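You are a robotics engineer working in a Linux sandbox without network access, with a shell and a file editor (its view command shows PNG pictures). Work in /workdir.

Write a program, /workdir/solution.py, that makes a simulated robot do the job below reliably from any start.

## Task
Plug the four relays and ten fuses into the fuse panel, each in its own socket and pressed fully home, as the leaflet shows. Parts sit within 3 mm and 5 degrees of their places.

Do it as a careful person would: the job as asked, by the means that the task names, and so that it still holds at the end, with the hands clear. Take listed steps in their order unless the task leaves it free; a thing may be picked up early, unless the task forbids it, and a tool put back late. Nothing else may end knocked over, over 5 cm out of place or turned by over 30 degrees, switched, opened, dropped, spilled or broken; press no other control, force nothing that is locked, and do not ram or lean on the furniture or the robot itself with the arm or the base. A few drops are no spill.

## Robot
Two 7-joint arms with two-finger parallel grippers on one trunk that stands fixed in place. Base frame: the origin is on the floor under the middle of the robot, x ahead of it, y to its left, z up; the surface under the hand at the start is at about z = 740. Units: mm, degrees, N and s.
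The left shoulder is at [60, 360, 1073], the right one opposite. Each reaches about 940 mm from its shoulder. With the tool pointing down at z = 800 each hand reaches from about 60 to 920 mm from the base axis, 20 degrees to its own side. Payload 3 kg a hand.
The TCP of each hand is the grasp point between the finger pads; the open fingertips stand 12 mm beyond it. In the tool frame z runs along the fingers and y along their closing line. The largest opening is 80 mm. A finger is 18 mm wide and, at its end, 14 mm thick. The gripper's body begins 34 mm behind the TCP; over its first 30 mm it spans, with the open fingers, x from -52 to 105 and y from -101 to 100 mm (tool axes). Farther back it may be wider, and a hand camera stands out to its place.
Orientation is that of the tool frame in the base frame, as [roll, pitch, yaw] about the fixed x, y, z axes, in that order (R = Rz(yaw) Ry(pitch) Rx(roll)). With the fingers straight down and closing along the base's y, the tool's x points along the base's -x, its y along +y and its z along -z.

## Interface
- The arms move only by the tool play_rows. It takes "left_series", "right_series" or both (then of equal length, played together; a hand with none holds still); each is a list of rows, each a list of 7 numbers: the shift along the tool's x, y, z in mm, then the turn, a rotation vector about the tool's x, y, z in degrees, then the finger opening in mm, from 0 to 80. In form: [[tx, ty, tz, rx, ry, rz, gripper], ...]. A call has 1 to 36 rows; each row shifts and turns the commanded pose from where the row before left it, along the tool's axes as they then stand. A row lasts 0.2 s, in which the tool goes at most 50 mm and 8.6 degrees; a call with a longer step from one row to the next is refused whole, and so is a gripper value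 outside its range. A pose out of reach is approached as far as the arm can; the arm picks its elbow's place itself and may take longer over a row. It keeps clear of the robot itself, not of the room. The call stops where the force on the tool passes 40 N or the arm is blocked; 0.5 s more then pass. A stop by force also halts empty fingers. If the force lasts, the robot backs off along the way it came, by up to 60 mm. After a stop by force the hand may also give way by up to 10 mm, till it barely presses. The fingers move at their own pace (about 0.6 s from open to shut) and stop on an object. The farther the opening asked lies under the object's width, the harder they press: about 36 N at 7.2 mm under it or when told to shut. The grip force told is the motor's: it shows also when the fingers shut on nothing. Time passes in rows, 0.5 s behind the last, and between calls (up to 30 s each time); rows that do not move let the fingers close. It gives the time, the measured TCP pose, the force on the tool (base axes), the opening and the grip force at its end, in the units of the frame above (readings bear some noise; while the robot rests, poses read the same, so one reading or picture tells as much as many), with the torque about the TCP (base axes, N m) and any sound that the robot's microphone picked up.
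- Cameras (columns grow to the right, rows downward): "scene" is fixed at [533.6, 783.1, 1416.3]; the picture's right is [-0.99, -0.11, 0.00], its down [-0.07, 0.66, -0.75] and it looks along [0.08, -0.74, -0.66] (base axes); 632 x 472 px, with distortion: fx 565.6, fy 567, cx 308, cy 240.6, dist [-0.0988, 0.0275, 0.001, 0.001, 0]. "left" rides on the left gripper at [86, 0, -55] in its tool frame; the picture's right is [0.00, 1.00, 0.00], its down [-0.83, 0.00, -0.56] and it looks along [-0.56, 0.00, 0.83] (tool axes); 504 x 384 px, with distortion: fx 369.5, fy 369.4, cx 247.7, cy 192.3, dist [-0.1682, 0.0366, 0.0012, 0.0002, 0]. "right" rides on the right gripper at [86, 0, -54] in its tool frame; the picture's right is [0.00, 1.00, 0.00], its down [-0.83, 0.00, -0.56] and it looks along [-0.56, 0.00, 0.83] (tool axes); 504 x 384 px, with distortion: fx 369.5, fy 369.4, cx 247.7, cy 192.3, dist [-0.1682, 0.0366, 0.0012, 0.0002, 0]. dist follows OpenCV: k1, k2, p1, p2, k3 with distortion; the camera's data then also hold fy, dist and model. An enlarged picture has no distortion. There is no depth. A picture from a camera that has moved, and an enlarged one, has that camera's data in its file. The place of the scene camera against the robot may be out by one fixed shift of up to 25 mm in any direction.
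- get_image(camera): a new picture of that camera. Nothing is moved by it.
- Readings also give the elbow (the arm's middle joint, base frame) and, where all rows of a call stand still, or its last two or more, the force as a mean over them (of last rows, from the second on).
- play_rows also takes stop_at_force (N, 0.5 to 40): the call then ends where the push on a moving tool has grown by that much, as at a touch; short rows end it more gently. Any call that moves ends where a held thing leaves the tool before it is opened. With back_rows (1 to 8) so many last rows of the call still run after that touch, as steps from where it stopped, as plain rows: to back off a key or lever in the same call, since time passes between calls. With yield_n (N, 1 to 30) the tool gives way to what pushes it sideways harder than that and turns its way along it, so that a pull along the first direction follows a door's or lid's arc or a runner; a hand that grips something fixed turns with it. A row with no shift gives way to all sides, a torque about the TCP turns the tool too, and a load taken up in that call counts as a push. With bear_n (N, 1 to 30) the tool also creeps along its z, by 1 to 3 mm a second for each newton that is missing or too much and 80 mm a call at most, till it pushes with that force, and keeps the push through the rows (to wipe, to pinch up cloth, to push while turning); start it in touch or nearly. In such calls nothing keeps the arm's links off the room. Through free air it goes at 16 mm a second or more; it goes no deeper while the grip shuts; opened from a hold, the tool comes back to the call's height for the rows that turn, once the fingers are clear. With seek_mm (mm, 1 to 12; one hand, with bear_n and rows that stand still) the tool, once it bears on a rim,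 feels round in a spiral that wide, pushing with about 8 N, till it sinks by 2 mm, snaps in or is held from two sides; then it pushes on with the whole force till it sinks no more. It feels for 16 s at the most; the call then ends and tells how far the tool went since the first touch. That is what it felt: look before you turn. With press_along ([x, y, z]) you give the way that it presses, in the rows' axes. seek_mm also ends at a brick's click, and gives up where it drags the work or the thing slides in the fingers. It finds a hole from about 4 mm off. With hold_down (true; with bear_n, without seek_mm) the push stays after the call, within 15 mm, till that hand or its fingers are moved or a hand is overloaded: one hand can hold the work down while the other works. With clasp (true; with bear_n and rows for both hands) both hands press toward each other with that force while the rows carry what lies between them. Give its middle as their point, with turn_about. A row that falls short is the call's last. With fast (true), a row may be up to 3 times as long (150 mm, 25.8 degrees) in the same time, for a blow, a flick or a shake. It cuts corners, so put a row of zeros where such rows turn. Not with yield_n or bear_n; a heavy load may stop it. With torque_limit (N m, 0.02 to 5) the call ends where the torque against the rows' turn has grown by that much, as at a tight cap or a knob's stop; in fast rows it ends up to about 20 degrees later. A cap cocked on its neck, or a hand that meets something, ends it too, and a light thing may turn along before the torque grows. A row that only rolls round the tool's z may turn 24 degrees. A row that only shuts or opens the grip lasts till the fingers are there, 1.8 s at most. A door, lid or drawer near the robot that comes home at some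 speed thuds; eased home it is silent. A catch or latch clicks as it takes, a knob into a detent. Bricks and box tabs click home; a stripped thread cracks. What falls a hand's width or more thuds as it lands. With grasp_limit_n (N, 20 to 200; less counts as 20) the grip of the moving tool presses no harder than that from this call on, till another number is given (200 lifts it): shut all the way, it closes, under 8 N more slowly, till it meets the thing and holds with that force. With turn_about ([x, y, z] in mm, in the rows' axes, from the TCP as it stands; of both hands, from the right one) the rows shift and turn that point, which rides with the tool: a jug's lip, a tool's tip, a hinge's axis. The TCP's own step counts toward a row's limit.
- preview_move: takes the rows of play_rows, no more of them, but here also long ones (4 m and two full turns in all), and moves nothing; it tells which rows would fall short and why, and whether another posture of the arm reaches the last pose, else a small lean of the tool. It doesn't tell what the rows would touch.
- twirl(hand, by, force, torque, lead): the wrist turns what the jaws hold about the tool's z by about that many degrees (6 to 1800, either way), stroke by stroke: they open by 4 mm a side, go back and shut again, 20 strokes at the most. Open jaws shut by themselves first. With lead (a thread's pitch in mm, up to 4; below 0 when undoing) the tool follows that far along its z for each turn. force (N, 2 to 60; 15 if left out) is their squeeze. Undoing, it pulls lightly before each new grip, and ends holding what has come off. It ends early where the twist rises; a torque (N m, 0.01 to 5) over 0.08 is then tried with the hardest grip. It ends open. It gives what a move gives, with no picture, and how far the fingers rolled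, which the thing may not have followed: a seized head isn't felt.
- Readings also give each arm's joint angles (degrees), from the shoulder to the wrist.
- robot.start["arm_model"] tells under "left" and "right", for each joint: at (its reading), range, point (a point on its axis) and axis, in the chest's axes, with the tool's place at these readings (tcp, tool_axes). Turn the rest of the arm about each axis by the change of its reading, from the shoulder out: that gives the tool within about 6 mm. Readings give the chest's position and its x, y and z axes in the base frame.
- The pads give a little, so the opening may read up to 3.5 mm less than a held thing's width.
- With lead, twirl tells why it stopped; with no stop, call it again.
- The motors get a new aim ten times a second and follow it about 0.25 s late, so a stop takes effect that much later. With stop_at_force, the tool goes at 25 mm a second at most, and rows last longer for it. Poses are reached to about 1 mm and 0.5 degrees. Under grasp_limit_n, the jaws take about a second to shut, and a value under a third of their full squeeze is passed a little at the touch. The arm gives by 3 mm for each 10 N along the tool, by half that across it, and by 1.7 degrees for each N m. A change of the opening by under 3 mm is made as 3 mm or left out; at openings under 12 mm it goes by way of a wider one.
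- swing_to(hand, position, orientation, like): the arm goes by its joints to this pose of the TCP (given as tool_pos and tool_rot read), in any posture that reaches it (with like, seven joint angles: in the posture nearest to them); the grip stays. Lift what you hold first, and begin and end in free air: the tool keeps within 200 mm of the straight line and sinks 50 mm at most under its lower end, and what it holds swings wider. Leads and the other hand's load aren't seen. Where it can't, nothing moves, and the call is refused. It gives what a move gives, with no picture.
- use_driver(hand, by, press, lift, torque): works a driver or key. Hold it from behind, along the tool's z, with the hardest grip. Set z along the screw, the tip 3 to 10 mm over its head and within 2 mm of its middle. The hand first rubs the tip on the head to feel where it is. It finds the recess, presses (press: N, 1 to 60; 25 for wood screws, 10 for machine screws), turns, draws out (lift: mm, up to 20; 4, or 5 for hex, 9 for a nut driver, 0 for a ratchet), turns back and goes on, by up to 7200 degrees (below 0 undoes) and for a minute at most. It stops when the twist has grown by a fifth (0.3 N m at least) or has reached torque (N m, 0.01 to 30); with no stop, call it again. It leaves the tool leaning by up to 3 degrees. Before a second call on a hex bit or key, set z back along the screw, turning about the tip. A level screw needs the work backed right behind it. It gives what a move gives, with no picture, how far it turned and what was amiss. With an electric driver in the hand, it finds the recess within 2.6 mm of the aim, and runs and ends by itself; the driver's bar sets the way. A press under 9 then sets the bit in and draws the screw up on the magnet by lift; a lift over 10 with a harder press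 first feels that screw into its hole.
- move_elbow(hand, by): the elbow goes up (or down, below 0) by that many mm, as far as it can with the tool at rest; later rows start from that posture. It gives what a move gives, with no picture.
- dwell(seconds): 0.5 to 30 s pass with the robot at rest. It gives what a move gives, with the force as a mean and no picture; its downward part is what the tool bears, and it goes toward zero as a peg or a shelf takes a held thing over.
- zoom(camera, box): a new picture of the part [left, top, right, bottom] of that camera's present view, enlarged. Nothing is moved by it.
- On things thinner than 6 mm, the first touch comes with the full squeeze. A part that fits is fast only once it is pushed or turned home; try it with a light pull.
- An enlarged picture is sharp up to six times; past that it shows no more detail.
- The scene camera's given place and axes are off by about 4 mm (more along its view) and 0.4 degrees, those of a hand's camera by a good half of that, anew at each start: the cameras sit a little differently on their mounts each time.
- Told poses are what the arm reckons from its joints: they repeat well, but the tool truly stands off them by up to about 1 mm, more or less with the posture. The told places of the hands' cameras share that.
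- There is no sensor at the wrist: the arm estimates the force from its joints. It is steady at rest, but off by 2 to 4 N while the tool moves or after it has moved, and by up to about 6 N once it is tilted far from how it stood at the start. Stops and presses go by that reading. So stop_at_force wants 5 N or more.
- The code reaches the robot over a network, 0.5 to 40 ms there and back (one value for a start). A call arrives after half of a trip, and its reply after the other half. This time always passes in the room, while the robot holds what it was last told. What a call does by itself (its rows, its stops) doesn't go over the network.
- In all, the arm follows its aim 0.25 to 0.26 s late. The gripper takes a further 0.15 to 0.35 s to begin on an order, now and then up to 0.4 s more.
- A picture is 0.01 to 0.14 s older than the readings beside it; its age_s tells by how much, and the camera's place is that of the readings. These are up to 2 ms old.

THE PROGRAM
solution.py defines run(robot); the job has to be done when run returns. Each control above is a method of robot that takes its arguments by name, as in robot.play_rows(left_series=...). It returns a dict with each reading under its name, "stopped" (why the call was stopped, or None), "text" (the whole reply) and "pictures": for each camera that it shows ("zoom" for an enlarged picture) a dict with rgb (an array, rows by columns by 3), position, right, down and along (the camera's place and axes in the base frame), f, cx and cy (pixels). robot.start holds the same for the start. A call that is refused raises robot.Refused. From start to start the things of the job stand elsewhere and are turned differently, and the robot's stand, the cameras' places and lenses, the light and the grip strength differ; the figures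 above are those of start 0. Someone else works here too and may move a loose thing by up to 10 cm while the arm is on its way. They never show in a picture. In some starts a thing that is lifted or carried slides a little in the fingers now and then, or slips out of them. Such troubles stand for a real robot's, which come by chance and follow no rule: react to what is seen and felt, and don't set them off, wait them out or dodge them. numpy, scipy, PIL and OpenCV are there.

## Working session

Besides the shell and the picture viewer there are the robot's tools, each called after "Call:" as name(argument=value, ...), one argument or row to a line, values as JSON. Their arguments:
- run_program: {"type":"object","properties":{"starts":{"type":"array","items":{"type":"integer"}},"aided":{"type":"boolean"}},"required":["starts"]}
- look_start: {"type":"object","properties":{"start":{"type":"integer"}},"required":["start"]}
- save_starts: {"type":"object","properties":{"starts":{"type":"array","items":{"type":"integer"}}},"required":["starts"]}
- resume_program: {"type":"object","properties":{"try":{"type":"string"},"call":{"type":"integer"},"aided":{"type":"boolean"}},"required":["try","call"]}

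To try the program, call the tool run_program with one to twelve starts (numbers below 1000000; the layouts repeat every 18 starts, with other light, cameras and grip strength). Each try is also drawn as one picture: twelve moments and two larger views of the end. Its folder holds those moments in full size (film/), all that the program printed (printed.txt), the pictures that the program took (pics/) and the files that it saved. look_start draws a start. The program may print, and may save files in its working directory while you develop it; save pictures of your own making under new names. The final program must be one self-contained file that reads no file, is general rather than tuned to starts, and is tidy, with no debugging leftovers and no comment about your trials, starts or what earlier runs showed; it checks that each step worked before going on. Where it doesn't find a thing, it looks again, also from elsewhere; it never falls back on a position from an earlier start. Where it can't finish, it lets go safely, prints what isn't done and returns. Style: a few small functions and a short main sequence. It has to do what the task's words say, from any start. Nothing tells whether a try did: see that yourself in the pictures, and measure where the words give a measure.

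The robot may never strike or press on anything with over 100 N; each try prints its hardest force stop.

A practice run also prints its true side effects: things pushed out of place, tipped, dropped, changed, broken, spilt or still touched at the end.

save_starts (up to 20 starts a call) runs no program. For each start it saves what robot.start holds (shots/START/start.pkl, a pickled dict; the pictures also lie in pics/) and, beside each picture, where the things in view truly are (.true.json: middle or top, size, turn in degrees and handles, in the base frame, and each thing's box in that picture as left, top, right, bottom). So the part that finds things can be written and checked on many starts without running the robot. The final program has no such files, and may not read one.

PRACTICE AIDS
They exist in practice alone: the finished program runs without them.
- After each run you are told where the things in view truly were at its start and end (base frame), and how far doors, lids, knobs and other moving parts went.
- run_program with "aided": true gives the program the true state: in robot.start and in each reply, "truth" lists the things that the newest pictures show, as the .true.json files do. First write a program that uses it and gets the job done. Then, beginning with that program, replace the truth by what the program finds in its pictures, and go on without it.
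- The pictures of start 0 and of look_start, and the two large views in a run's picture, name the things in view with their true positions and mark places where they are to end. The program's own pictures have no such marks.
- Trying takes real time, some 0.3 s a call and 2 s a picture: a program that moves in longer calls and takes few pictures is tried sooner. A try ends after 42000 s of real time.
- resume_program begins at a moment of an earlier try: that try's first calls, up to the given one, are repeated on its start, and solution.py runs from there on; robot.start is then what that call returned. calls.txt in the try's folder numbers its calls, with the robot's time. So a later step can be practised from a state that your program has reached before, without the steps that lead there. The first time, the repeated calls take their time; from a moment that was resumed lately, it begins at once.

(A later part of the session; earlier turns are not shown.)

Call:
run_program(
  starts=[124,1999,2000,2001,2002,2005,2008,2009,2011,2012,2014],
)

```text
start 124: the program ran to its end; ended at 1346 s after 841 calls; force stops 0; side effects: none; picture: runs/030_start124/film.png
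truly, at the start (base frame, mm): black relay middle [448.0, 57.0, 754.0], turned 150.0 degrees; green relay middle [466.0, 122.0, 754.0], turned 154.0 degrees; grey relay middle [710.0, 84.0, 754.0], turned -10.0 degrees; yellow relay middle [601.0, 389.0, 754.0], turned 41.0 degrees; orange maxi fuse middle [694.0, -194.0, 744.0], turned -94.0 degrees; green maxi fuse middle [729.0, -125.0, 744.0], turned 178.0 degrees; red maxi fuse middle [529.0, -135.0, 750.0], turned -76.0 degrees; yellow blade fuse middle [651.0, -141.0, 749.0], turned -80.0 degrees; red blade fuse middle [805.0, -281.0, 743.0], turned -11.0 degrees; green blade fuse middle [557.0, -423.0, 743.0], turned -85.0 degrees; blue blade fuse middle [724.0, -358.0, 743.0], turned 163.0 degrees; purple blade fuse middle [617.0, -180.0, 743.0], turned 134.0 degrees; relay holder middle [585.0, 255.0, 749.0], turned -90.0 degrees; fuse holder middle [585.0, -275.0, 749.0], turned -90.0 degrees; leaflet middle [878.0, 22.0, 873.0], turned -95.0 degrees
truly, at the end (base frame, mm): black relay middle [619.0, 78.0, 797.0], turned -90.0 degrees; green relay middle [619.0, 26.0, 798.0], turned -90.0 degrees; grey relay middle [619.0, -26.0, 797.0], turned -90.0 degrees; yellow relay middle [619.0, -78.0, 797.0], turned -90.0 degrees; blue maxi fuse middle [561.0, 92.0, 795.0], turned 90.0 degrees; orange maxi fuse middle [561.0, 66.0, 795.0], turned -90.0 degrees; green maxi fuse middle [561.0, 40.0, 796.0], turned -90.0 degrees; red maxi fuse middle [561.0, 14.0, 796.0], turned -90.0 degrees; yellow blade fuse middle [561.0, -18.0, 793.0], turned -90.0 degrees; red blade fuse middle [561.0, -35.0, 793.0], turned -90.0 degrees; green blade fuse middle [561.0, -51.0, 793.0], turned -90.0 degrees; brown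 blade fuse middle [561.0, -68.0, 793.0], turned -90.0 degrees; blue blade fuse middle [561.0, -84.0, 793.0], turned -90.0 degrees; purple blade fuse middle [561.0, -101.0, 793.0], turned -90.0 degrees; leaflet middle [878.0, 22.0, 873.0], turned -95.0 degrees; fuse holder middle [585.0, -275.0, 749.0], turned -90.0 degrees
undone []

start 1999: the program ran to its end; ended at 1601 s after 931 calls; force stops 0; side effects: none; picture: runs/030_start1999/film.png
truly, at the start (base frame, mm): black relay middle [916.0, 282.0, 754.0], turned -68.0 degrees; green relay middle [519.0, 340.0, 754.0], turned 81.0 degrees; grey relay middle [518.0, 167.0, 754.0], turned 163.0 degrees; yellow relay middle [526.0, 224.0, 754.0], turned -73.0 degrees; blue maxi fuse middle [784.0, -281.0, 744.0], turned -110.0 degrees; orange maxi fuse middle [500.0, 16.0, 744.0], turned -128.0 degrees; green maxi fuse middle [833.0, -404.0, 744.0], turned 12.0 degrees; red maxi fuse middle [626.0, -171.0, 744.0], turned -113.0 degrees; yellow blade fuse middle [670.0, -398.0, 743.0], turned 22.0 degrees; red blade fuse middle [786.0, -224.0, 743.0], turned -137.0 degrees; green blade fuse middle [765.0, -163.0, 743.0], turned 129.0 degrees; brown blade fuse middle [537.0, -227.0, 743.0], turned 174.0 degrees; blue blade fuse middle [596.0, -226.0, 743.0], turned -35.0 degrees; purple blade fuse middle [533.0, -136.0, 743.0], turned -83.0 degrees; relay holder middle [685.0, 255.0, 749.0], turned -90.0 degrees; fuse holder middle [685.0, -275.0, 749.0], turned -90.0 degrees
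truly, at the end (base frame, mm): black relay middle [719.0, 78.0, 798.0], turned -90.0 degrees; green relay middle [719.0, 26.0, 797.0], turned -90.0 degrees; grey relay middle [719.0, -26.0, 798.0], turned -90.0 degrees; yellow relay middle [719.0, -78.0, 797.0], turned -90.0 degrees; blue maxi fuse middle [661.0, 92.0, 796.0], turned -90.0 degrees; orange maxi fuse middle [661.0, 66.0, 796.0], turned -90.0 degrees; green maxi fuse middle [661.0, 40.0, 796.0], turned -90.0 degrees; red maxi fuse middle [661.0, 14.0, 795.0], turned -90.0 degrees; yellow blade fuse middle [661.0, -18.0, 793.0], turned -90.0 degrees; red blade fuse middle [661.0, -35.0, 793.0], turned -90.0 degrees; green blade fuse middle [661.0, -51.0, 793.0], turned -90.0 degrees; brown blade fuse middle [661.0, -68.0, 794.0], turned -90.0 degrees; blue blade fuse middle [661.0, -84.0, 793.0], turned -90.0 degrees; purple blade fuse middle [661.0, -101.0, 793.0], turned -90.0 degrees; leaflet middle [946.0, -3.0, 873.0], turned -98.0 degrees; fuse holder middle [685.0, -275.0, 749.0], turned -90.0 degrees
undone []

start 2000: the program ran to its end; ended at 1342 s after 864 calls; force stops 1, the hardest at 40 N; side effects: none; picture: runs/030_start2000/film.png
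truly, at the start (base frame, mm): black relay middle [708.0, 122.0, 754.0], turned -118.0 degrees; green relay middle [542.0, 109.0, 757.0], turned 90.0 degrees; grey relay middle [692.0, 60.0, 754.0], turned 133.0 degrees; yellow relay middle [612.0, 117.0, 754.0], turned 93.0 degrees; blue maxi fuse middle [396.0, -299.0, 744.0], turned 135.0 degrees; orange maxi fuse middle [692.0, -302.0, 744.0], turned -69.0 degrees; green maxi fuse middle [787.0, -266.0, 744.0], turned -54.0 degrees; red maxi fuse middle [725.0, -241.0, 744.0], turned 21.0 degrees; yellow blade fuse middle [467.0, -91.0, 743.0], turned 111.0 degrees; red blade fuse middle [333.0, -358.0, 743.0], turned -107.0 degrees; green blade fuse middle [625.0, -416.0, 743.0], turned 115.0 degrees; brown blade fuse middle [442.0, -178.0, 743.0], turned -115.0 degrees; blue blade fuse middle [729.0, -427.0, 743.0], turned -36.0 degrees; purple blade fuse middle [556.0, -206.0, 743.0], turned 154.0 degrees; fuse holder middle [585.0, -325.0, 749.0], turned -90.0 degrees; relay holder middle [585.0, 205.0, 749.0], turned -90.0 degrees
truly, at the end (base frame, mm): black relay middle [619.0, 28.0, 798.0], turned -90.0 degrees; green relay middle [619.0, -24.0, 798.0], turned -90.0 degrees; grey relay middle [619.0, -76.0, 798.0], turned -90.0 degrees; yellow relay middle [619.0, -128.0, 797.0], turned -90.0 degrees; blue maxi fuse middle [561.0, 42.0, 795.0], turned 90.0 degrees; orange maxi fuse middle [561.0, 16.0, 796.0], turned -90.0 degrees; green maxi fuse middle [561.0, -10.0, 796.0], turned -90.0 degrees; red maxi fuse middle [561.0, -36.0, 796.0], turned -90.0 degrees; yellow blade fuse middle [561.0, -68.0, 793.0], turned 90.0 degrees; red blade fuse middle [561.0, -85.0, 794.0], turned -90.0 degrees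; green blade fuse middle [561.0, -101.0, 793.0], turned -90.0 degrees; brown blade fuse middle [561.0, -117.0, 793.0], turned -90.0 degrees; blue blade fuse middle [561.0, -134.0, 793.0], turned -90.0 degrees; purple blade fuse middle [561.0, -151.0, 794.0], turned -90.0 degrees; relay holder middle [585.0, 205.0, 749.0], turned -90.0 degrees; leaflet middle [887.0, 32.0, 873.0], turned -103.0 degrees
undone []

start 2001: the program ran to its end; ended at 1368 s after 860 calls; force stops 0; side effects: none; picture: runs/030_start2001/film.png
truly, at the start (base frame, mm): black relay middle [771.0, -80.0, 759.0], turned 0.0 degrees; green relay middle [548.0, 291.0, 754.0], turned -1.0 degrees; grey relay middle [613.0, 157.0, 758.0], turned 66.0 degrees; yellow relay middle [843.0, 212.0, 754.0], turned -10.0 degrees; blue maxi fuse middle [684.0, -141.0, 750.0], turned -101.0 degrees; orange maxi fuse middle [712.0, -453.0, 744.0], turned -84.0 degrees; green maxi fuse middle [881.0, -364.0, 744.0], turned -100.0 degrees; red maxi fuse middle [510.0, -61.0, 744.0], turned 1.0 degrees; yellow blade fuse middle [609.0, -76.0, 749.0], turned 163.0 degrees; red blade fuse middle [799.0, -326.0, 743.0], turned -165.0 degrees; green blade fuse middle [521.0, -135.0, 743.0], turned 85.0 degrees; brown blade fuse middle [493.0, -180.0, 743.0], turned -84.0 degrees; blue blade fuse middle [538.0, 5.0, 743.0], turned 176.0 degrees; purple blade fuse middle [515.0, -283.0, 743.0], turned 110.0 degrees; fuse holder middle [685.0, -275.0, 749.0], turned -90.0 degrees; relay holder middle [685.0, 255.0, 749.0], turned -90.0 degrees
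truly, at the end (base frame, mm): black relay middle [719.0, 78.0, 798.0], turned -90.0 degrees; green relay middle [719.0, 26.0, 798.0], turned -90.0 degrees; grey relay middle [719.0, -26.0, 797.0], turned -90.0 degrees; yellow relay middle [719.0, -78.0, 797.0], turned -90.0 degrees; blue maxi fuse middle [661.0, 92.0, 796.0], turned -90.0 degrees; orange maxi fuse middle [661.0, 66.0, 795.0], turned -90.0 degrees; green maxi fuse middle [661.0, 40.0, 795.0], turned -90.0 degrees; red maxi fuse middle [661.0, 14.0, 795.0], turned -90.0 degrees; yellow blade fuse middle [661.0, -18.0, 794.0], turned 90.0 degrees; red blade fuse middle [661.0, -35.0, 793.0], turned -90.0 degrees; green blade fuse middle [661.0, -51.0, 793.0], turned -90.0 degrees; brown blade fuse middle [661.0, -68.0, 793.0], turned -90.0 degrees; blue blade fuse middle [661.0, -84.0, 793.0], turned -90.0 degrees; purple blade fuse middle [661.0, -101.0, 794.0], turned -90.0 degrees; leaflet middle [933.0, -50.0, 873.0], turned -84.0 degrees; fuse holder middle [685.0, -275.0, 749.0], turned -90.0 degrees
undone []

start 2002: the program ran to its end; ended at 1392 s after 875 calls; force stops 0; side effects: none; picture: runs/030_start2002/film.png
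truly, at the start (base frame, mm): black relay middle [630.0, 205.0, 758.0], turned 90.0 degrees; green relay middle [779.0, 105.0, 757.0], turned 0.0 degrees; grey relay middle [774.0, 265.0, 754.0], turned -11.0 degrees; yellow relay middle [895.0, 254.0, 754.0], turned 150.0 degrees; blue maxi fuse middle [486.0, -215.0, 744.0], turned 49.0 degrees; orange maxi fuse middle [520.0, -115.0, 744.0], turned 162.0 degrees; green maxi fuse middle [765.0, -279.0, 744.0], turned -2.0 degrees; red maxi fuse middle [822.0, -166.0, 744.0], turned -73.0 degrees; yellow blade fuse middle [848.0, -324.0, 743.0], turned -124.0 degrees; red blade fuse middle [510.0, -56.0, 743.0], turned 73.0 degrees; green blade fuse middle [569.0, -57.0, 743.0], turned -129.0 degrees; brown blade fuse middle [803.0, -111.0, 743.0], turned -68.0 degrees; blue blade fuse middle [764.0, -29.0, 749.0], turned -15.0 degrees; purple blade fuse middle [601.0, 98.0, 747.0], turned 180.0 degrees; fuse holder middle [685.0, -225.0, 749.0], turned -90.0 degrees; relay holder middle [685.0, 305.0, 749.0], turned -90.0 degrees
truly, at the end (base frame, mm): black relay middle [719.0, 128.0, 797.0], turned -90.0 degrees; green relay middle [719.0, 76.0, 797.0], turned -90.0 degrees; grey relay middle [719.0, 24.0, 797.0], turned -90.0 degrees; yellow relay middle [719.0, -28.0, 797.0], turned -90.0 degrees; blue maxi fuse middle [661.0, 142.0, 795.0], turned -90.0 degrees; orange maxi fuse middle [661.0, 116.0, 796.0], turned -90.0 degrees; green maxi fuse middle [661.0, 90.0, 795.0], turned -90.0 degrees; red maxi fuse middle [661.0, 64.0, 795.0], turned -90.0 degrees; yellow blade fuse middle [661.0, 32.0, 793.0], turned -90.0 degrees; red blade fuse middle [661.0, 15.0, 793.0], turned -90.0 degrees; green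 blade fuse middle [661.0, -1.0, 793.0], turned -90.0 degrees; brown blade fuse middle [661.0, -18.0, 793.0], turned -90.0 degrees; blue blade fuse middle [661.0, -34.0, 794.0], turned -90.0 degrees; purple blade fuse middle [661.0, -50.0, 793.0], turned -90.0 degrees; leaflet middle [963.0, -51.0, 873.0], turned -87.0 degrees; fuse holder middle [685.0, -225.0, 749.0], turned -90.0 degrees
undone []

start 2005: the program ran to its end; ended at 1324 s after 817 calls; force stops 0; side effects: none; picture: runs/030_start2005/film.png
truly, at the start (base frame, mm): black relay middle [498.0, 14.0, 759.0], turned -179.0 degrees; green relay middle [441.0, 167.0, 754.0], turned 36.0 degrees; grey relay middle [734.0, 122.0, 754.0], turned -144.0 degrees; yellow relay middle [717.0, 304.0, 754.0], turned 78.0 degrees; blue maxi fuse middle [740.0, -243.0, 744.0], turned 88.0 degrees; orange maxi fuse middle [705.0, -185.0, 744.0], turned -17.0 degrees; green maxi fuse middle [717.0, -330.0, 744.0], turned 153.0 degrees; red maxi fuse middle [490.0, -320.0, 744.0], turned 16.0 degrees; yellow blade fuse middle [692.0, -86.0, 749.0], turned -125.0 degrees; red blade fuse middle [472.0, -146.0, 743.0], turned 101.0 degrees; green blade fuse middle [678.0, -54.0, 743.0], turned -155.0 degrees; brown blade fuse middle [467.0, -209.0, 743.0], turned -9.0 degrees; blue blade fuse middle [729.0, 67.0, 743.0], turned -170.0 degrees; purple blade fuse middle [433.0, 42.0, 743.0], turned -136.0 degrees; fuse holder middle [570.0, -306.0, 749.0], turned -87.0 degrees; relay holder middle [585.0, 255.0, 749.0], turned -90.0 degrees
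truly, at the end (base frame, mm): black relay middle [619.0, 78.0, 798.0], turned -90.0 degrees; green relay middle [619.0, 26.0, 797.0], turned -90.0 degrees; grey relay middle [619.0, -26.0, 798.0], turned -90.0 degrees; yellow relay middle [619.0, -78.0, 797.0], turned -90.0 degrees; blue maxi fuse middle [561.0, 92.0, 795.0], turned -90.0 degrees; orange maxi fuse middle [561.0, 66.0, 795.0], turned -90.0 degrees; green maxi fuse middle [561.0, 40.0, 795.0], turned -90.0 degrees; red maxi fuse middle [561.0, 14.0, 795.0], turned -90.0 degrees; yellow blade fuse middle [561.0, -18.0, 793.0], turned -90.0 degrees; red blade fuse middle [561.0, -35.0, 793.0], turned -90.0 degrees; green blade fuse middle [561.0, -51.0, 793.0], turned -90.0 degrees; brown blade fuse middle [561.0, -68.0, 794.0], turned -90.0 degrees; blue blade fuse middle [561.0, -84.0, 793.0], turned -90.0 degrees; purple blade fuse middle [561.0, -101.0, 793.0], turned -90.0 degrees; relay holder middle [585.0, 255.0, 749.0], turned -90.0 degrees; leaflet middle [896.0, -83.0, 873.0], turned -95.0 degrees
undone []

start 2008: the program ran to its end; ended at 1366 s after 831 calls; force stops 0; side effects: none; picture: runs/030_start2008/film.png
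truly, at the start (base frame, mm): black relay middle [602.0, 49.0, 760.0], turned 179.0 degrees; green relay middle [819.0, 100.0, 754.0], turned 95.0 degrees; grey relay middle [803.0, 167.0, 754.0], turned 18.0 degrees; yellow relay middle [741.0, 363.0, 754.0], turned 45.0 degrees; blue maxi fuse middle [841.0, -252.0, 744.0], turned -134.0 degrees; orange maxi fuse middle [703.0, -475.0, 744.0], turned 176.0 degrees; green maxi fuse middle [770.0, -46.0, 750.0], turned -3.0 degrees; red maxi fuse middle [477.0, -201.0, 744.0], turned -69.0 degrees; yellow blade fuse middle [490.0, -126.0, 743.0], turned -15.0 degrees; red blade fuse middle [571.0, -343.0, 743.0], turned 42.0 degrees; green blade fuse middle [510.0, -70.0, 743.0], turned 112.0 degrees; brown blade fuse middle [548.0, -142.0, 743.0], turned 103.0 degrees; blue blade fuse middle [595.0, -39.0, 752.0], turned 76.0 degrees; purple blade fuse middle [818.0, -392.0, 743.0], turned -119.0 degrees; relay holder middle [685.0, 255.0, 749.0], turned -90.0 degrees; fuse holder middle [685.0, -275.0, 749.0], turned -90.0 degrees
truly, at the end (base frame, mm): black relay middle [719.0, 78.0, 798.0], turned -90.0 degrees; green relay middle [719.0, 26.0, 797.0], turned -90.0 degrees; grey relay middle [719.0, -26.0, 797.0], turned -90.0 degrees; yellow relay middle [719.0, -78.0, 797.0], turned -90.0 degrees; blue maxi fuse middle [661.0, 92.0, 795.0], turned -90.0 degrees; orange maxi fuse middle [661.0, 66.0, 795.0], turned -90.0 degrees; green maxi fuse middle [661.0, 40.0, 795.0], turned -90.0 degrees; red maxi fuse middle [661.0, 14.0, 795.0], turned -90.0 degrees; yellow blade fuse middle [661.0, -18.0, 793.0], turned -90.0 degrees; red blade fuse middle [661.0, -34.0, 794.0], turned -90.0 degrees;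 green blade fuse middle [661.0, -51.0, 793.0], turned -90.0 degrees; brown blade fuse middle [661.0, -68.0, 793.0], turned -90.0 degrees; blue blade fuse middle [661.0, -84.0, 793.0], turned 90.0 degrees; purple blade fuse middle [661.0, -101.0, 793.0], turned -90.0 degrees; relay holder middle [685.0, 255.0, 749.0], turned -90.0 degrees; fuse holder middle [685.0, -275.0, 749.0], turned -90.0 degrees
undone []

start 2009: the program ran to its end; ended at 1945 s after 1021 calls; force stops 1, the hardest at 40 N; side effects: none; picture: runs/030_start2009/film.png
truly, at the start (base frame, mm): black relay middle [612.0, 105.0, 754.0], turned 8.0 degrees; green relay middle [588.0, 8.0, 754.0], turned -42.0 degrees; grey relay middle [867.0, 418.0, 754.0], turned -164.0 degrees; yellow relay middle [827.0, 239.0, 754.0], turned 65.0 degrees; blue maxi fuse middle [878.0, -214.0, 744.0], turned -152.0 degrees; orange maxi fuse middle [780.0, -117.0, 744.0], turned -163.0 degrees; green maxi fuse middle [822.0, 73.0, 749.0], turned 0.0 degrees; red maxi fuse middle [543.0, -75.0, 744.0], turned -122.0 degrees; yellow blade fuse middle [600.0, -247.0, 743.0], turned -57.0 degrees; red blade fuse middle [770.0, -368.0, 743.0], turned 133.0 degrees; green blade fuse middle [819.0, -29.0, 745.0], turned 4.0 degrees; brown blade fuse middle [819.0, -337.0, 743.0], turned 82.0 degrees; blue blade fuse middle [862.0, -95.0, 743.0], turned -45.0 degrees; purple blade fuse middle [813.0, -191.0, 743.0], turned 133.0 degrees; relay holder middle [735.0, 305.0, 749.0], turned -90.0 degrees; fuse holder middle [735.0, -225.0, 749.0], turned -90.0 degrees
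truly, at the end (base frame, mm): black relay middle [769.0, 128.0, 797.0], turned -90.0 degrees; green relay middle [769.0, 76.0, 797.0], turned -90.0 degrees; grey relay middle [769.0, 24.0, 797.0], turned -89.0 degrees; yellow relay middle [769.0, -28.0, 798.0], turned -90.0 degrees; blue maxi fuse middle [711.0, 142.0, 795.0], turned -90.0 degrees; orange maxi fuse middle [711.0, 116.0, 795.0], turned -90.0 degrees; green maxi fuse middle [711.0, 90.0, 795.0], turned 90.0 degrees; red maxi fuse middle [711.0, 64.0, 795.0], turned -90.0 degrees; yellow blade fuse middle [711.0, 32.0, 793.0], turned -90.0 degrees; red blade fuse middle [711.0, 15.0, 793.0], turned -90.0 degrees; green blade fuse middle [711.0, -1.0, 793.0], turned -90.0 degrees; brown blade fuse middle [711.0, -17.0, 793.0], turned -90.0 degrees; blue blade fuse middle [711.0, -34.0, 793.0], turned -90.0 degrees; purple blade fuse middle [711.0, -51.0, 794.0], turned -90.0 degrees; relay holder middle [735.0, 305.0, 749.0], turned -90.0 degrees; leaflet middle [1008.0, 63.0, 873.0], turned -91.0 degrees
undone []

start 2011: the program ran to its end; ended at 1376 s after 844 calls; force stops 0; side effects: none; picture: runs/030_start2011/film.png
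truly, at the start (base frame, mm): black relay middle [558.0, 131.0, 754.0], turned 115.0 degrees; green relay middle [920.0, 212.0, 754.0], turned 93.0 degrees; grey relay middle [528.0, 22.0, 754.0], turned -107.0 degrees; yellow relay middle [846.0, 143.0, 754.0], turned 140.0 degrees; blue maxi fuse middle [612.0, -214.0, 744.0], turned -37.0 degrees; orange maxi fuse middle [789.0, -459.0, 744.0], turned -14.0 degrees; green maxi fuse middle [617.0, -418.0, 744.0], turned 23.0 degrees; red maxi fuse middle [839.0, -277.0, 744.0], turned -90.0 degrees; yellow blade fuse middle [607.0, -58.0, 743.0], turned 179.0 degrees; red blade fuse middle [611.0, -131.0, 743.0], turned 14.0 degrees; brown blade fuse middle [583.0, -4.0, 743.0], turned 117.0 degrees; blue blade fuse middle [850.0, -363.0, 743.0], turned -154.0 degrees; purple blade fuse middle [529.0, -245.0, 743.0], turned -12.0 degrees; fuse holder middle [735.0, -325.0, 749.0], turned -90.0 degrees; relay holder middle [735.0, 205.0, 749.0], turned -90.0 degrees
truly, at the end (base frame, mm): black relay middle [769.0, 28.0, 797.0], turned -90.0 degrees; green relay middle [769.0, -24.0, 797.0], turned -90.0 degrees; grey relay middle [769.0, -76.0, 798.0], turned -90.0 degrees; yellow relay middle [769.0, -128.0, 798.0], turned -90.0 degrees; blue maxi fuse middle [711.0, 42.0, 795.0], turned -90.0 degrees; orange maxi fuse middle [711.0, 16.0, 795.0], turned -90.0 degrees; green maxi fuse middle [711.0, -10.0, 795.0], turned -90.0 degrees; red maxi fuse middle [711.0, -36.0, 796.0], turned -90.0 degrees; yellow blade fuse middle [711.0, -68.0, 793.0], turned -90.0 degrees; red blade fuse middle [711.0, -85.0, 793.0], turned -90.0 degrees; green blade fuse middle [711.0, -101.0, 793.0], turned -90.0 degrees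; brown blade fuse middle [711.0, -118.0, 793.0], turned 90.0 degrees; blue blade fuse middle [711.0, -134.0, 793.0], turned -90.0 degrees; purple blade fuse middle [711.0, -151.0, 793.0], turned -90.0 degrees; relay holder middle [735.0, 205.0, 749.0], turned -90.0 degrees; leaflet middle [1025.0, -101.0, 873.0], turned -80.0 degrees
undone []

start 2012: the program ran to its end; ended at 1548 s after 904 calls; force stops 0; side effects: none; picture: runs/030_start2012/film.png
truly, at the start (base frame, mm): black relay middle [441.0, 333.0, 754.0], turned -118.0 degrees; green relay middle [538.0, 454.0, 754.0], turned -101.0 degrees; grey relay middle [790.0, 330.0, 754.0], turned 101.0 degrees; yellow relay middle [754.0, 568.0, 754.0], turned 104.0 degrees; blue maxi fuse middle [779.0, 83.0, 748.0], turned 0.0 degrees; orange maxi fuse middle [767.0, 44.0, 750.0], turned 0.0 degrees; green maxi fuse middle [757.0, -5.0, 746.0], turned -76.0 degrees; red maxi fuse middle [809.0, 242.0, 744.0], turned 171.0 degrees; yellow blade fuse middle [682.0, -292.0, 743.0], turned -53.0 degrees; red blade fuse middle [517.0, -74.0, 743.0], turned -50.0 degrees; green blade fuse middle [829.0, -30.0, 743.0], turned -54.0 degrees; brown blade fuse middle [732.0, -243.0, 743.0], turned 95.0 degrees; blue blade fuse middle [560.0, -165.0, 743.0], turned -92.0 degrees; purple blade fuse middle [666.0, 16.0, 749.0], turned -92.0 degrees; relay holder middle [685.0, 405.0, 749.0], turned -90.0 degrees; fuse holder middle [685.0, -125.0, 749.0], turned -90.0 degrees
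truly, at the end (base frame, mm): black relay middle [719.0, 228.0, 798.0], turned -90.0 degrees; green relay middle [719.0, 176.0, 797.0], turned -90.0 degrees; grey relay middle [719.0, 124.0, 798.0], turned -90.0 degrees; yellow relay middle [719.0, 72.0, 798.0], turned -90.0 degrees; blue maxi fuse middle [661.0, 242.0, 795.0], turned 90.0 degrees; orange maxi fuse middle [661.0, 216.0, 795.0], turned -90.0 degrees; green maxi fuse middle [661.0, 190.0, 795.0], turned -90.0 degrees; red maxi fuse middle [661.0, 164.0, 795.0], turned -90.0 degrees; yellow blade fuse middle [661.0, 132.0, 793.0], turned -90.0 degrees; red blade fuse middle [661.0, 115.0, 793.0], turned -90.0 degrees; green blade fuse middle [661.0, 99.0, 793.0], turned -90.0 degrees; brown blade fuse middle [661.0, 83.0, 794.0], turned -90.0 degrees; blue blade fuse middle [661.0, 66.0, 793.0], turned -90.0 degrees; purple blade fuse middle [661.0, 49.0, 793.0], turned -90.0 degrees; fuse holder middle [685.0, -125.0, 749.0], turned -90.0 degrees; relay holder middle [685.0, 405.0, 749.0], turned -90.0 degrees
undone []

start 2014: the program ran to its end; ended at 1332 s after 885 calls; force stops 1, the hardest at 40 N; side effects: none; picture: runs/030_start2014/film.png
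truly, at the start (base frame, mm): black relay middle [448.0, 57.0, 754.0], turned 150.0 degrees; green relay middle [466.0, 122.0, 754.0], turned 154.0 degrees; grey relay middle [710.0, 84.0, 754.0], turned -10.0 degrees; yellow relay middle [601.0, 389.0, 754.0], turned 41.0 degrees; blue maxi fuse middle [376.0, -170.0, 744.0], turned 38.0 degrees; orange maxi fuse middle [694.0, -194.0, 744.0], turned -94.0 degrees; green maxi fuse middle [729.0, -125.0, 744.0], turned 178.0 degrees; red maxi fuse middle [529.0, -135.0, 750.0], turned -76.0 degrees; yellow blade fuse middle [651.0, -141.0, 749.0], turned -80.0 degrees; red blade fuse middle [805.0, -281.0, 743.0], turned -11.0 degrees; green blade fuse middle [557.0, -423.0, 743.0], turned -85.0 degrees; brown blade fuse middle [399.0, -111.0, 743.0], turned 138.0 degrees; blue blade fuse middle [724.0, -358.0, 743.0], turned 163.0 degrees; purple blade fuse middle [617.0, -180.0, 743.0], turned 134.0 degrees; fuse holder middle [585.0, -275.0, 749.0], turned -90.0 degrees; relay holder middle [585.0, 255.0, 749.0], turned -90.0 degrees
truly, at the end (base frame, mm): black relay middle [619.0, 78.0, 798.0], turned -90.0 degrees; green relay middle [619.0, 26.0, 798.0], turned -90.0 degrees; grey relay middle [619.0, -26.0, 797.0], turned -90.0 degrees; yellow relay middle [619.0, -78.0, 798.0], turned -90.0 degrees; blue maxi fuse middle [561.0, 92.0, 796.0], turned 90.0 degrees; orange maxi fuse middle [561.0, 66.0, 795.0], turned -90.0 degrees; green maxi fuse middle [561.0, 40.0, 795.0], turned -90.0 degrees; red maxi fuse middle [561.0, 14.0, 795.0], turned -90.0 degrees; yellow blade fuse middle [561.0, -18.0, 794.0], turned -90.0 degrees; red blade fuse middle [561.0, -35.0, 794.0], turned -90.0 degrees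; green blade fuse middle [561.0, -51.0, 793.0], turned -90.0 degrees; brown blade fuse middle [561.0, -68.0, 793.0], turned -90.0 degrees; blue blade fuse middle [561.0, -84.0, 793.0], turned -90.0 degrees; purple blade fuse middle [561.0, -101.0, 793.0], turned -90.0 degrees; leaflet middle [878.0, 22.0, 873.0], turned -95.0 degrees; relay holder middle [585.0, 255.0, 749.0], turned -90.0 degrees
undone []
```

```bash
cd /workdir; grep -H -E "TROUBLE|LOST|CRASH|STOPPED|UNHOME|swap|drag |STOCK|limit|REFUSED" runs/030*/log.txt | sed 's/runs\/030_start//' | cut -c1-200
```

```text
124/log.txt:98 REFUSED right it found no way there; nothing moved [ 41.4  12.8  14.1 109.9 -25.4  58.6 -81.3] [ 56.01  39.15   7.96  69.02  -7.97  77.58 -25.47] [ 451.1   109.2  1027.7   167.3   -44.8
124/log.txt:101 STOPPED right None [ 49.4  32.   13.   80.5 -14.5  72.4 -39.8] [ 56.01  39.15   7.96  69.02  -7.97  77.58 -25.47] [ 435.3   227.8  1021.    140.84 -107.18   11.47] [ 414.55  269.08 101
124/log.txt:320 STOCK []
124/log.txt:337 TROUBLE black relay it is not where it was 
1999/log.txt:314 STOCK []
1999/log.txt:342 drag black relay left 0 [909.34 287.31 778.13 116.4  116.4   20.53] [-80.   0.   0.] True [0.46 0.39 6.17]
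1999/log.txt:446 STOPPED left stopped (left hand): the held thing left the tool; the commanded pose is now the measured one [ 17.1  18.9  -2.2 129.   -0.7  32.8  69.1] [32.27 45.    4.24 85.75 -3.82 4
1999/log.txt:446 TROUBLE green relay the arm was stopped on its way 
1999/log.txt:712 TROUBLE yellow relay it is not where it was 
1999/log.txt:745 TROUBLE yellow relay it is not well between the fingers 
1999/log.txt:1132 TROUBLE yellow blade fuse it is not where it was 
2000/log.txt:319 STOCK []
2000/log.txt:1334     stop: stopped in row 1 (right hand): the force on the tool passed its limit at 40 N (the reading [0.6 0.4 2.2]
2001/log.txt:317 STOCK []
2001/log.txt:800 drag green maxi fuse right 80 [ 835.08 -357.59  761.53 -127.28  127.28    0.  ] [-69.28 -40.     0.  ] False [ 1.52  0.29 -0.63]
2002/log.txt:316 STOCK []
2002/log.txt:1125 TROUBLE brown blade fuse it is not where it was 
2002/log.txt:1239 drag blue blade fuse right 0 [768.97 -43.39 764.8   -0.   175.64  -6.51] [ -0. -80.   0.] False [ 1.03  0.39 -0.  ]
2005/log.txt:308 STOCK []
2005/log.txt:948 REFUSED right it found no way there; nothing moved [  39.6   16.5   13.4  146.1   83.8    6.9 -115.8] [  4.43  20.52  10.79 133.82  92.12  62.36  27.5 ] [ 360.9   -41.9   806.3  -110.
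2008/log.txt:321 STOCK []
2008/log.txt:598 REFUSED right it found no way there; nothing moved [ -8.7 -28.   -0.2 140.   -0.2  67.9  -8.9] [  49.46   35.6    -9.79  125.97 -134.41   62.45   -9.38] [ 454.5  -422.8  1116.7    -0.
2008/log.txt:807 drag green maxi fuse right 0 [764.22 -51.95 766.76   0.   180.     0.  ] [ -0. -80.   0.] True [0.88 0.35 1.04]
2009/log.txt:90 REFUSED left it found no way there; nothing moved [ 36.6  23.1   5.5  95.4 -23.   57.6 -96.7] [  52.82   43.01    3.62   69.89  -22.34   41.55 -141.67] [ 602.8   -58.1  1027.4  -167.57
2009/log.txt:336 STOCK []
2009/log.txt:388 REFUSED left it found no way there; nothing moved [  50.4   37.3  -10.9  107.1 -124.1   51.1  -25.2] [ 35.33  55.96 -22.99  68.84  10.87  61.95 106.32] [ 664.2   -33.5   900.3  -137.4
2009/log.txt:822 drag green maxi fuse left 80 [830.57  29.22 780.46  -0.   164.62 -20.53] [ 0. 40.  0.] False [ 0.53  0.08 -2.26]
2009/log.txt:889 drag green maxi fuse left 80 [819.1  142.98 771.54 -23.36 177.44   9.3 ] [ 0. 80.  0.] False [ 0.7  -0.68 -1.54]
2009/log.txt:982 drag green maxi fuse left 80 [ 826.05  182.13  764.8  -174.69  -23.     -7.33] [ 0. 80.  0.] True [ 0.75  0.07 -0.3 ]
2009/log.txt:1072 drag green maxi fuse left 0 [833.06 164.1  761.21 153.13  88.41   8.03] [ 0. 80.  0.] True [ 0.94 -0.5   2.09]
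2009/log.txt:1141 drag green maxi fuse left 0 [847.27 185.84 762.89 136.54 104.77  14.35] [-69.28  40.     0.  ] True [0.33 0.06 0.81]
2009/log.txt:1499 drag green blade fuse right 80 [828.02 -74.85 762.58 179.01  -0.    18.82] [ -0. -80.   0.] False [ 0.78  0.45 -1.08]
2009/log.txt:1504     stop: stopped in row 22 (right hand): the force on the tool passed its limit at 40 N (the readin [-0.7  0.1  1.1]
2009/log.txt:1504  dragged [  0.78 -72.15  -1.88] [-0.7  0.1  1.1] stopped in row 22 (right hand): the force on the tool passed its limit at 40 N (the readings are from after the stop); the commanded 
2009/log.txt:1531 TROUBLE green blade fuse it is not where it was 
2009/log.txt:1579 drag green blade fuse right 0 [ 825.61  -97.96  760.43 -161.3    66.81  -16.95] [-77.27 -20.71   0.  ] True [0.99 0.46 2.97]
2009/log.txt:1657 drag green blade fuse right 0 [ 833.3   -94.57  762.05 -120.95  120.95  -12.71] [-10.35 -38.64   0.  ] True [0.2  0.37 0.65]
2009/log.txt:1805 drag blue blade fuse right 0 [863.49 -98.13 758.81  -0.   160.    -0.  ] [-28.28 -28.28   0.  ] True [0.71 0.63 1.79]
2011/log.txt:302 STOCK []
2011/log.txt:403 REFUSED left it found no way there; nothing moved [   8.8   45.6    2.1   82.4  -20.4   24.2 -150.1] [42.1  33.62 -8.41 91.94 42.88 44.39 97.07] [ 858.3   213.    922.7  -172.8    -5.
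2011/log.txt:515 STOPPED right stopped (right hand): the held thing left the tool; the commanded pose is now the measured one [ 15.1  42.6   6.9  83.6   3.1  51.5 -73.2] [ 15.89  43.03   6.24  81.5   
2011/log.txt:515 TROUBLE grey relay the arm was stopped on its way 
2011/log.txt:632 REFUSED left it found no way there; nothing moved [ 25.4  42.7  -5.1  81.3 -32.6  51.1 -88.7] [37.03 54.05 -6.08 74.28 45.3  43.24 92.57] [ 785.6   143.3   923.2  -147.67  -68.2   -39
2011/log.txt:1173 STOPPED right stopped (right hand): the held thing left the tool; the commanded pose is now the measured one [18.2 43.4  4.  87.3  0.9 58.8 19.1] [18.26 43.32  3.76 87.45  1.14 58.53
2011/log.txt:1173 TROUBLE brown blade fuse the arm was stopped on its way 
2012/log.txt:320 STOCK []
2012/log.txt:492 TROUBLE grey relay it is not well between the fingers 
2012/log.txt:523 STOPPED left stopped (left hand): the held thing left the tool; the commanded pose is now the measured one [  2.3  35.7   1.6  95.6  -1.1  48.  -63.3] [  2.67  27.92   1.12 101.86  -0
2012/log.txt:523 TROUBLE grey relay the arm was stopped on its way 
2012/log.txt:892 drag orange maxi fuse left 0 [767.02  56.79 771.97   0.   180.     0.  ] [ 0. 40.  0.] False [-0.12  0.01 -3.37]
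2012/log.txt:1282 drag green blade fuse right 0 [834.5  -30.13 759.47 -61.68 148.9   10.88] [-40.   -69.28   0.  ] True [0.6  0.13 0.53]
2014/log.txt:313 STOCK []
2014/log.txt:1157     stop: stopped in row 1 (right hand): the force on the tool passed its limit at 40 N (the reading [-0.2  1.2  0.7]
```

```bash
cd /workdir; grep -H -E "review" runs/030*/log.txt | sed 's/runs\/030_start//' | sed 's/np.float64//g; s/[()]//g' | cut -c1-200
```

```text
124/log.txt:709 review [1.0, 0.82, 1.0, 1.0]
124/log.txt:976 review [1.0, 0.83, 1.0, 1.0, 0.8, 0.92, 0.79, 0.78]
124/log.txt:1346 review [1.0, 0.81, 1.0, 1.0, 0.82, 0.92, 0.8, 0.79, 1.0, 0.68, 0.65, 0.54, 0.66, 0.91]
1999/log.txt:860 review [1.0, 0.85, 1.0, 1.0]
1999/log.txt:1126 review [1.0, 0.86, 1.0, 1.0, 0.89, 0.88, 0.8, 0.81]
1999/log.txt:1601 review [0.99, 0.86, 1.0, 1.0, 0.91, 0.88, 0.83, 0.82, 0.99, 0.76, 0.71, 0.61, 0.73, 0.92]
2000/log.txt:617 review [1.0, 0.83, 1.0, 1.0]
2000/log.txt:897 review [1.0, 0.82, 1.0, 1.0, 0.86, 0.79, 0.83, 0.75]
2000/log.txt:1341 review [1.0, 0.86, 1.0, 1.0, 0.76, 0.68, 0.79, 0.73, 1.0, 0.69, 0.7, 0.5, 0.71, 0.96]
2001/log.txt:643 review [0.97, 0.82, 0.99, 1.0]
2001/log.txt:946 review [0.97, 0.81, 0.99, 1.0, 0.88, 0.9, 0.81, 0.77]
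2001/log.txt:1367 review [0.97, 0.81, 1.0, 1.0, 0.89, 0.91, 0.8, 0.77, 1.0, 0.7, 0.68, 0.43, 0.59, 0.92]
2002/log.txt:637 review [1.0, 0.86, 1.0, 1.0]
2002/log.txt:912 review [1.0, 0.87, 1.0, 1.0, 0.89, 0.89, 0.84, 0.81]
2002/log.txt:1391 review [1.0, 0.86, 1.0, 0.99, 0.88, 0.89, 0.84, 0.8, 0.98, 0.63, 0.69, 0.6, 0.72, 0.95]
2005/log.txt:617 review [0.99, 0.82, 1.0, 1.0]
2005/log.txt:888 review [0.99, 0.81, 1.0, 1.0, 0.86, 0.9, 0.79, 0.78]
2005/log.txt:1324 review [0.99, 0.82, 1.0, 1.0, 0.86, 0.91, 0.79, 0.78, 1.0, 0.68, 0.65, 0.55, 0.67, 0.9]
2008/log.txt:643 review [0.98, 0.84, 0.99, 1.0]
2008/log.txt:955 review [0.98, 0.85, 0.98, 1.0, 0.82, 0.89, 0.77, 0.74]
2008/log.txt:1365 review [0.97, 0.87, 0.94, 1.0, 0.75, 0.88, 0.71, 0.68, 1.0, 0.75, 0.78, 0.59, 0.78, 0.96]
2009/log.txt:658 review [1.0, 0.84, 1.0, 1.0]
2009/log.txt:1354 review [1.0, 0.85, 1.0, 1.0, 0.85, 0.88, 0.84, 0.78]
2009/log.txt:1945 review [1.0, 0.92, 1.0, 1.0, 0.61, 0.93, 0.77, 0.8, 1.0, 0.89, 0.87, 0.78, 0.88, 1.0]
2011/log.txt:696 review [0.96, 0.82, 0.99, 1.0]
2011/log.txt:967 review [0.97, 0.81, 1.0, 1.0, 0.63, 0.86, 0.71, 0.76]
2011/log.txt:1375 review [0.97, 0.83, 1.0, 1.0, 0.62, 0.84, 0.69, 0.75, 1.0, 0.84, 0.85, 0.7, 0.87, 1.0]
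2012/log.txt:788 review [1.0, 0.82, 1.0, 1.0]
2012/log.txt:1134 review [1.0, 0.82, 1.0, 1.0, 0.81, 0.92, 0.76, 0.75]
2012/log.txt:1547 review [1.0, 0.82, 1.0, 1.0, 0.8, 0.92, 0.76, 0.74, 1.0, 0.72, 0.71, 0.46, 0.73, 0.92]
2014/log.txt:611 review [0.99, 0.84, 1.0, 1.0]
2014/log.txt:878 review [0.99, 0.85, 1.0, 1.0, 0.89, 0.9, 0.81, 0.8]
2014/log.txt:1332 review [0.98, 0.86, 1.0, 1.0, 0.83, 0.79, 0.77, 0.72, 1.0, 0.73, 0.78, 0.6, 0.72, 0.92]
```

```bash
cd /workdir; awk '$1>=1305 && $1<=1341' runs/030_start2000/log.txt | cut -c1-220; echo ------; awk '$1>=1130 && $1<=1170' runs/030_start2014/log.txt | cut -c1-220
```

```text
1305   moved [-1.04  0.15 -0.  ] -0.48 1.54 0.9
1305     note 100
1309  touch True False [ 0.03  0.1  -1.56] 1.49
1311  shut 18.1 [-4.52  0.   17.74]
1323     stop: stopped in row 6 (right hand): the force on the tool changed by as much as was asked; the  [-0.1  0.   2.6]
1323  ref [ 0.3   0.48 -0.44] [-0.1  0.   2.6]
1323  sight [-0.67 -0.03 -0.35] 1.0 35 part [-0.22  0.06  0.14 -1.22  0.13  0.11] 0.49 0.84
1323     note 101
1325    bear [-0.23 -0.55  7.15] 0.89 [-1.   0.4  2.8] None
1326    bear [-0.43 -0.45  6.25] 1.53 [-1.3  0.5  4.2] None
1326    bear [-0.13 -0.35  5.65] 2.47 [-2.3 -0.3  6.5] None
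1327    bear [-0.23 -0.45  5.45] 3.8 [-1.  -0.1  8.6] None
1328    bear [-0.23 -0.45  5.15] 5.04 [ 0.9  0.2 10.6] None
1329    bear [-0.23 -0.65  4.75] 6.18 [-0.3 -0.2 14. ] None
1329  probe (0.4, 0) [0.11 0.95] depth 2.05 [-0.3 -0.2 14. ]
1329    bear [-0.13 -0.65  4.55] 7.52 [-0.8 -0.9 16.8] None
1330    bear [-0.13 -0.65  4.45] 8.96 [ 0.2 -0.9 18.8] None
1331    bear [-0.13 -0.55  2.85] 8.9 [-0.2 -0.5 19.4] None
1331    bear [-0.33 -0.85  1.55] 9.11 [-0.8  0.  20.1] None
1332    bear [-0.23 -0.85  0.35] 9.44 [ 0.1 -1.4 21. ] None
1333    bear [-0.13 -0.85 -0.55] 10.05 [ 2.1 -1.1 21.5] None
1334    bear [-0.13 -0.65 -1.35] 10.78 [ 2.1 -1.  21.6] None
1334     stop: stopped in row 1 (right hand): the force on the tool passed its limit at 40 N (the reading [0.6 0.4 2.2]
1334    bear [-0.13 -0.55 -3.55] 0.0 [0.6 0.4 2.2] snap
1334  push [-0.05  0.85 -3.51 -0.34  0.59 -0.09] [0.6 0.4 2.2] True 18.1
1338     note 102
1338 RESULT purple blade fuse True
1341     note 103
1341 review [np.float64(1.0), np.float64(0.86), np.float64(1.0), np.float64(1.0), np.float64(0.76), np.float64(0.68), np.float64(0.79), np.float64(0.73), np.float64(1.0), np.float64(0.69), np.float64(0.7), np.float64(0.5
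------
1132     stop: stopped in row 4 (right hand): the force on the tool changed by as much as was asked; the  [-2.8 -0.8  0.9]
1132  touch True True [ 0.08  0.11 -1.24] -0.0
1133  shut 18.2 [-4.79  0.   17.66]
1145     stop: stopped in row 6 (right hand): the force on the tool changed by as much as was asked; the  [-1.4 -0.5  2.2]
1145  ref [ 0.64  0.02 -0.35] [-1.4 -0.5  2.2]
1145  sight [ 0.3   0.4  -0.06] 0.99 73 part [-0.04  0.32  0.33  0.08 -0.02 -0.04] 0.46 0.83
1145     note 90
1147    bear [0.25 0.09 7.4 ] 1.13 [-0.8 -0.3  3.2] None
1148    bear [ 0.05 -0.11  6.4 ] 1.62 [0.5 0.9 4.7] None
1149    bear [ 0.05 -0.11  5.9 ] 2.64 [0.1 1.2 6.5] None
1149    bear [ 0.05 -0.01  5.5 ] 3.71 [-0.8  0.4  9.1] None
1150    bear [ 0.15 -0.01  5.2 ] 4.96 [-1.6  0.2 11.4] None
1151    bear [ 0.05 -0.01  5.  ] 6.22 [ 0.9  0.6 13.2] None
1151  probe (0.4, 0) [-0.1   0.31] depth 1.8 [ 0.9  0.6 13.2]
1152    bear [ 0.15 -0.11  4.2 ] 6.87 [ 0.3  0.6 14.5] None
1152    bear [ 0.15 -0.11  3.7 ] 7.92 [-0.6  0.2 17.8] None
1153    bear [-0.05 -0.51  3.6 ] 9.27 [ 0.8  1.2 18.3] None
1154    bear [-0.25 -1.21  2.2 ] 9.33 [ 0.2  0.6 19.8] None
1154    bear [-0.05 -1.21  0.7 ] 9.36 [-0.3 -1.  19.9] None
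1155    bear [-0.05 -1.31 -0.5 ] 9.67 [ 0.4 -0.4 20.7] None
1156    bear [ 0.05 -1.31 -1.3 ] 10.4 [ 0.1 -0.5 21. ] None
1157     stop: stopped in row 1 (right hand): the force on the tool passed its limit at 40 N (the reading [-0.2  1.2  0.7]
1157    bear [-0.25 -1.11 -2.7 ] 0.0 [-0.2  1.2  0.7] None
1157  push [ 0.16  1.41 -2.65 -0.34  0.34  0.11] [-0.2  1.2  0.7] False 18.2
1165     stop: stopped in row 9 (right hand): the force on the tool changed by as much as was asked; the  [-0.4  1.1  2.1]
1165    bear [ 0.25 -0.17  2.14] 1.5 [-0.8  1.   4.2] None
1166    bear [ 0.15 -0.37  2.04] 2.9 [-0.4  1.3  7.6] None
1167    bear [ 0.15 -0.37  2.04] 4.4 [-1.3  1.2  9.9] None
1168    bear [ 0.05 -0.57  1.94] 5.8 [-0.8  1.7 13.4] None
1168    bear [-0.05 -0.27  1.94] 7.3 [-0.1  0.6 15.3] None
1169    bear [ 0.25 -0.57  0.04] 6.9 [ 2.5  2.5 15.1] snap
1169  press 0.04 [ 2.5  2.5 15.1] snap
```

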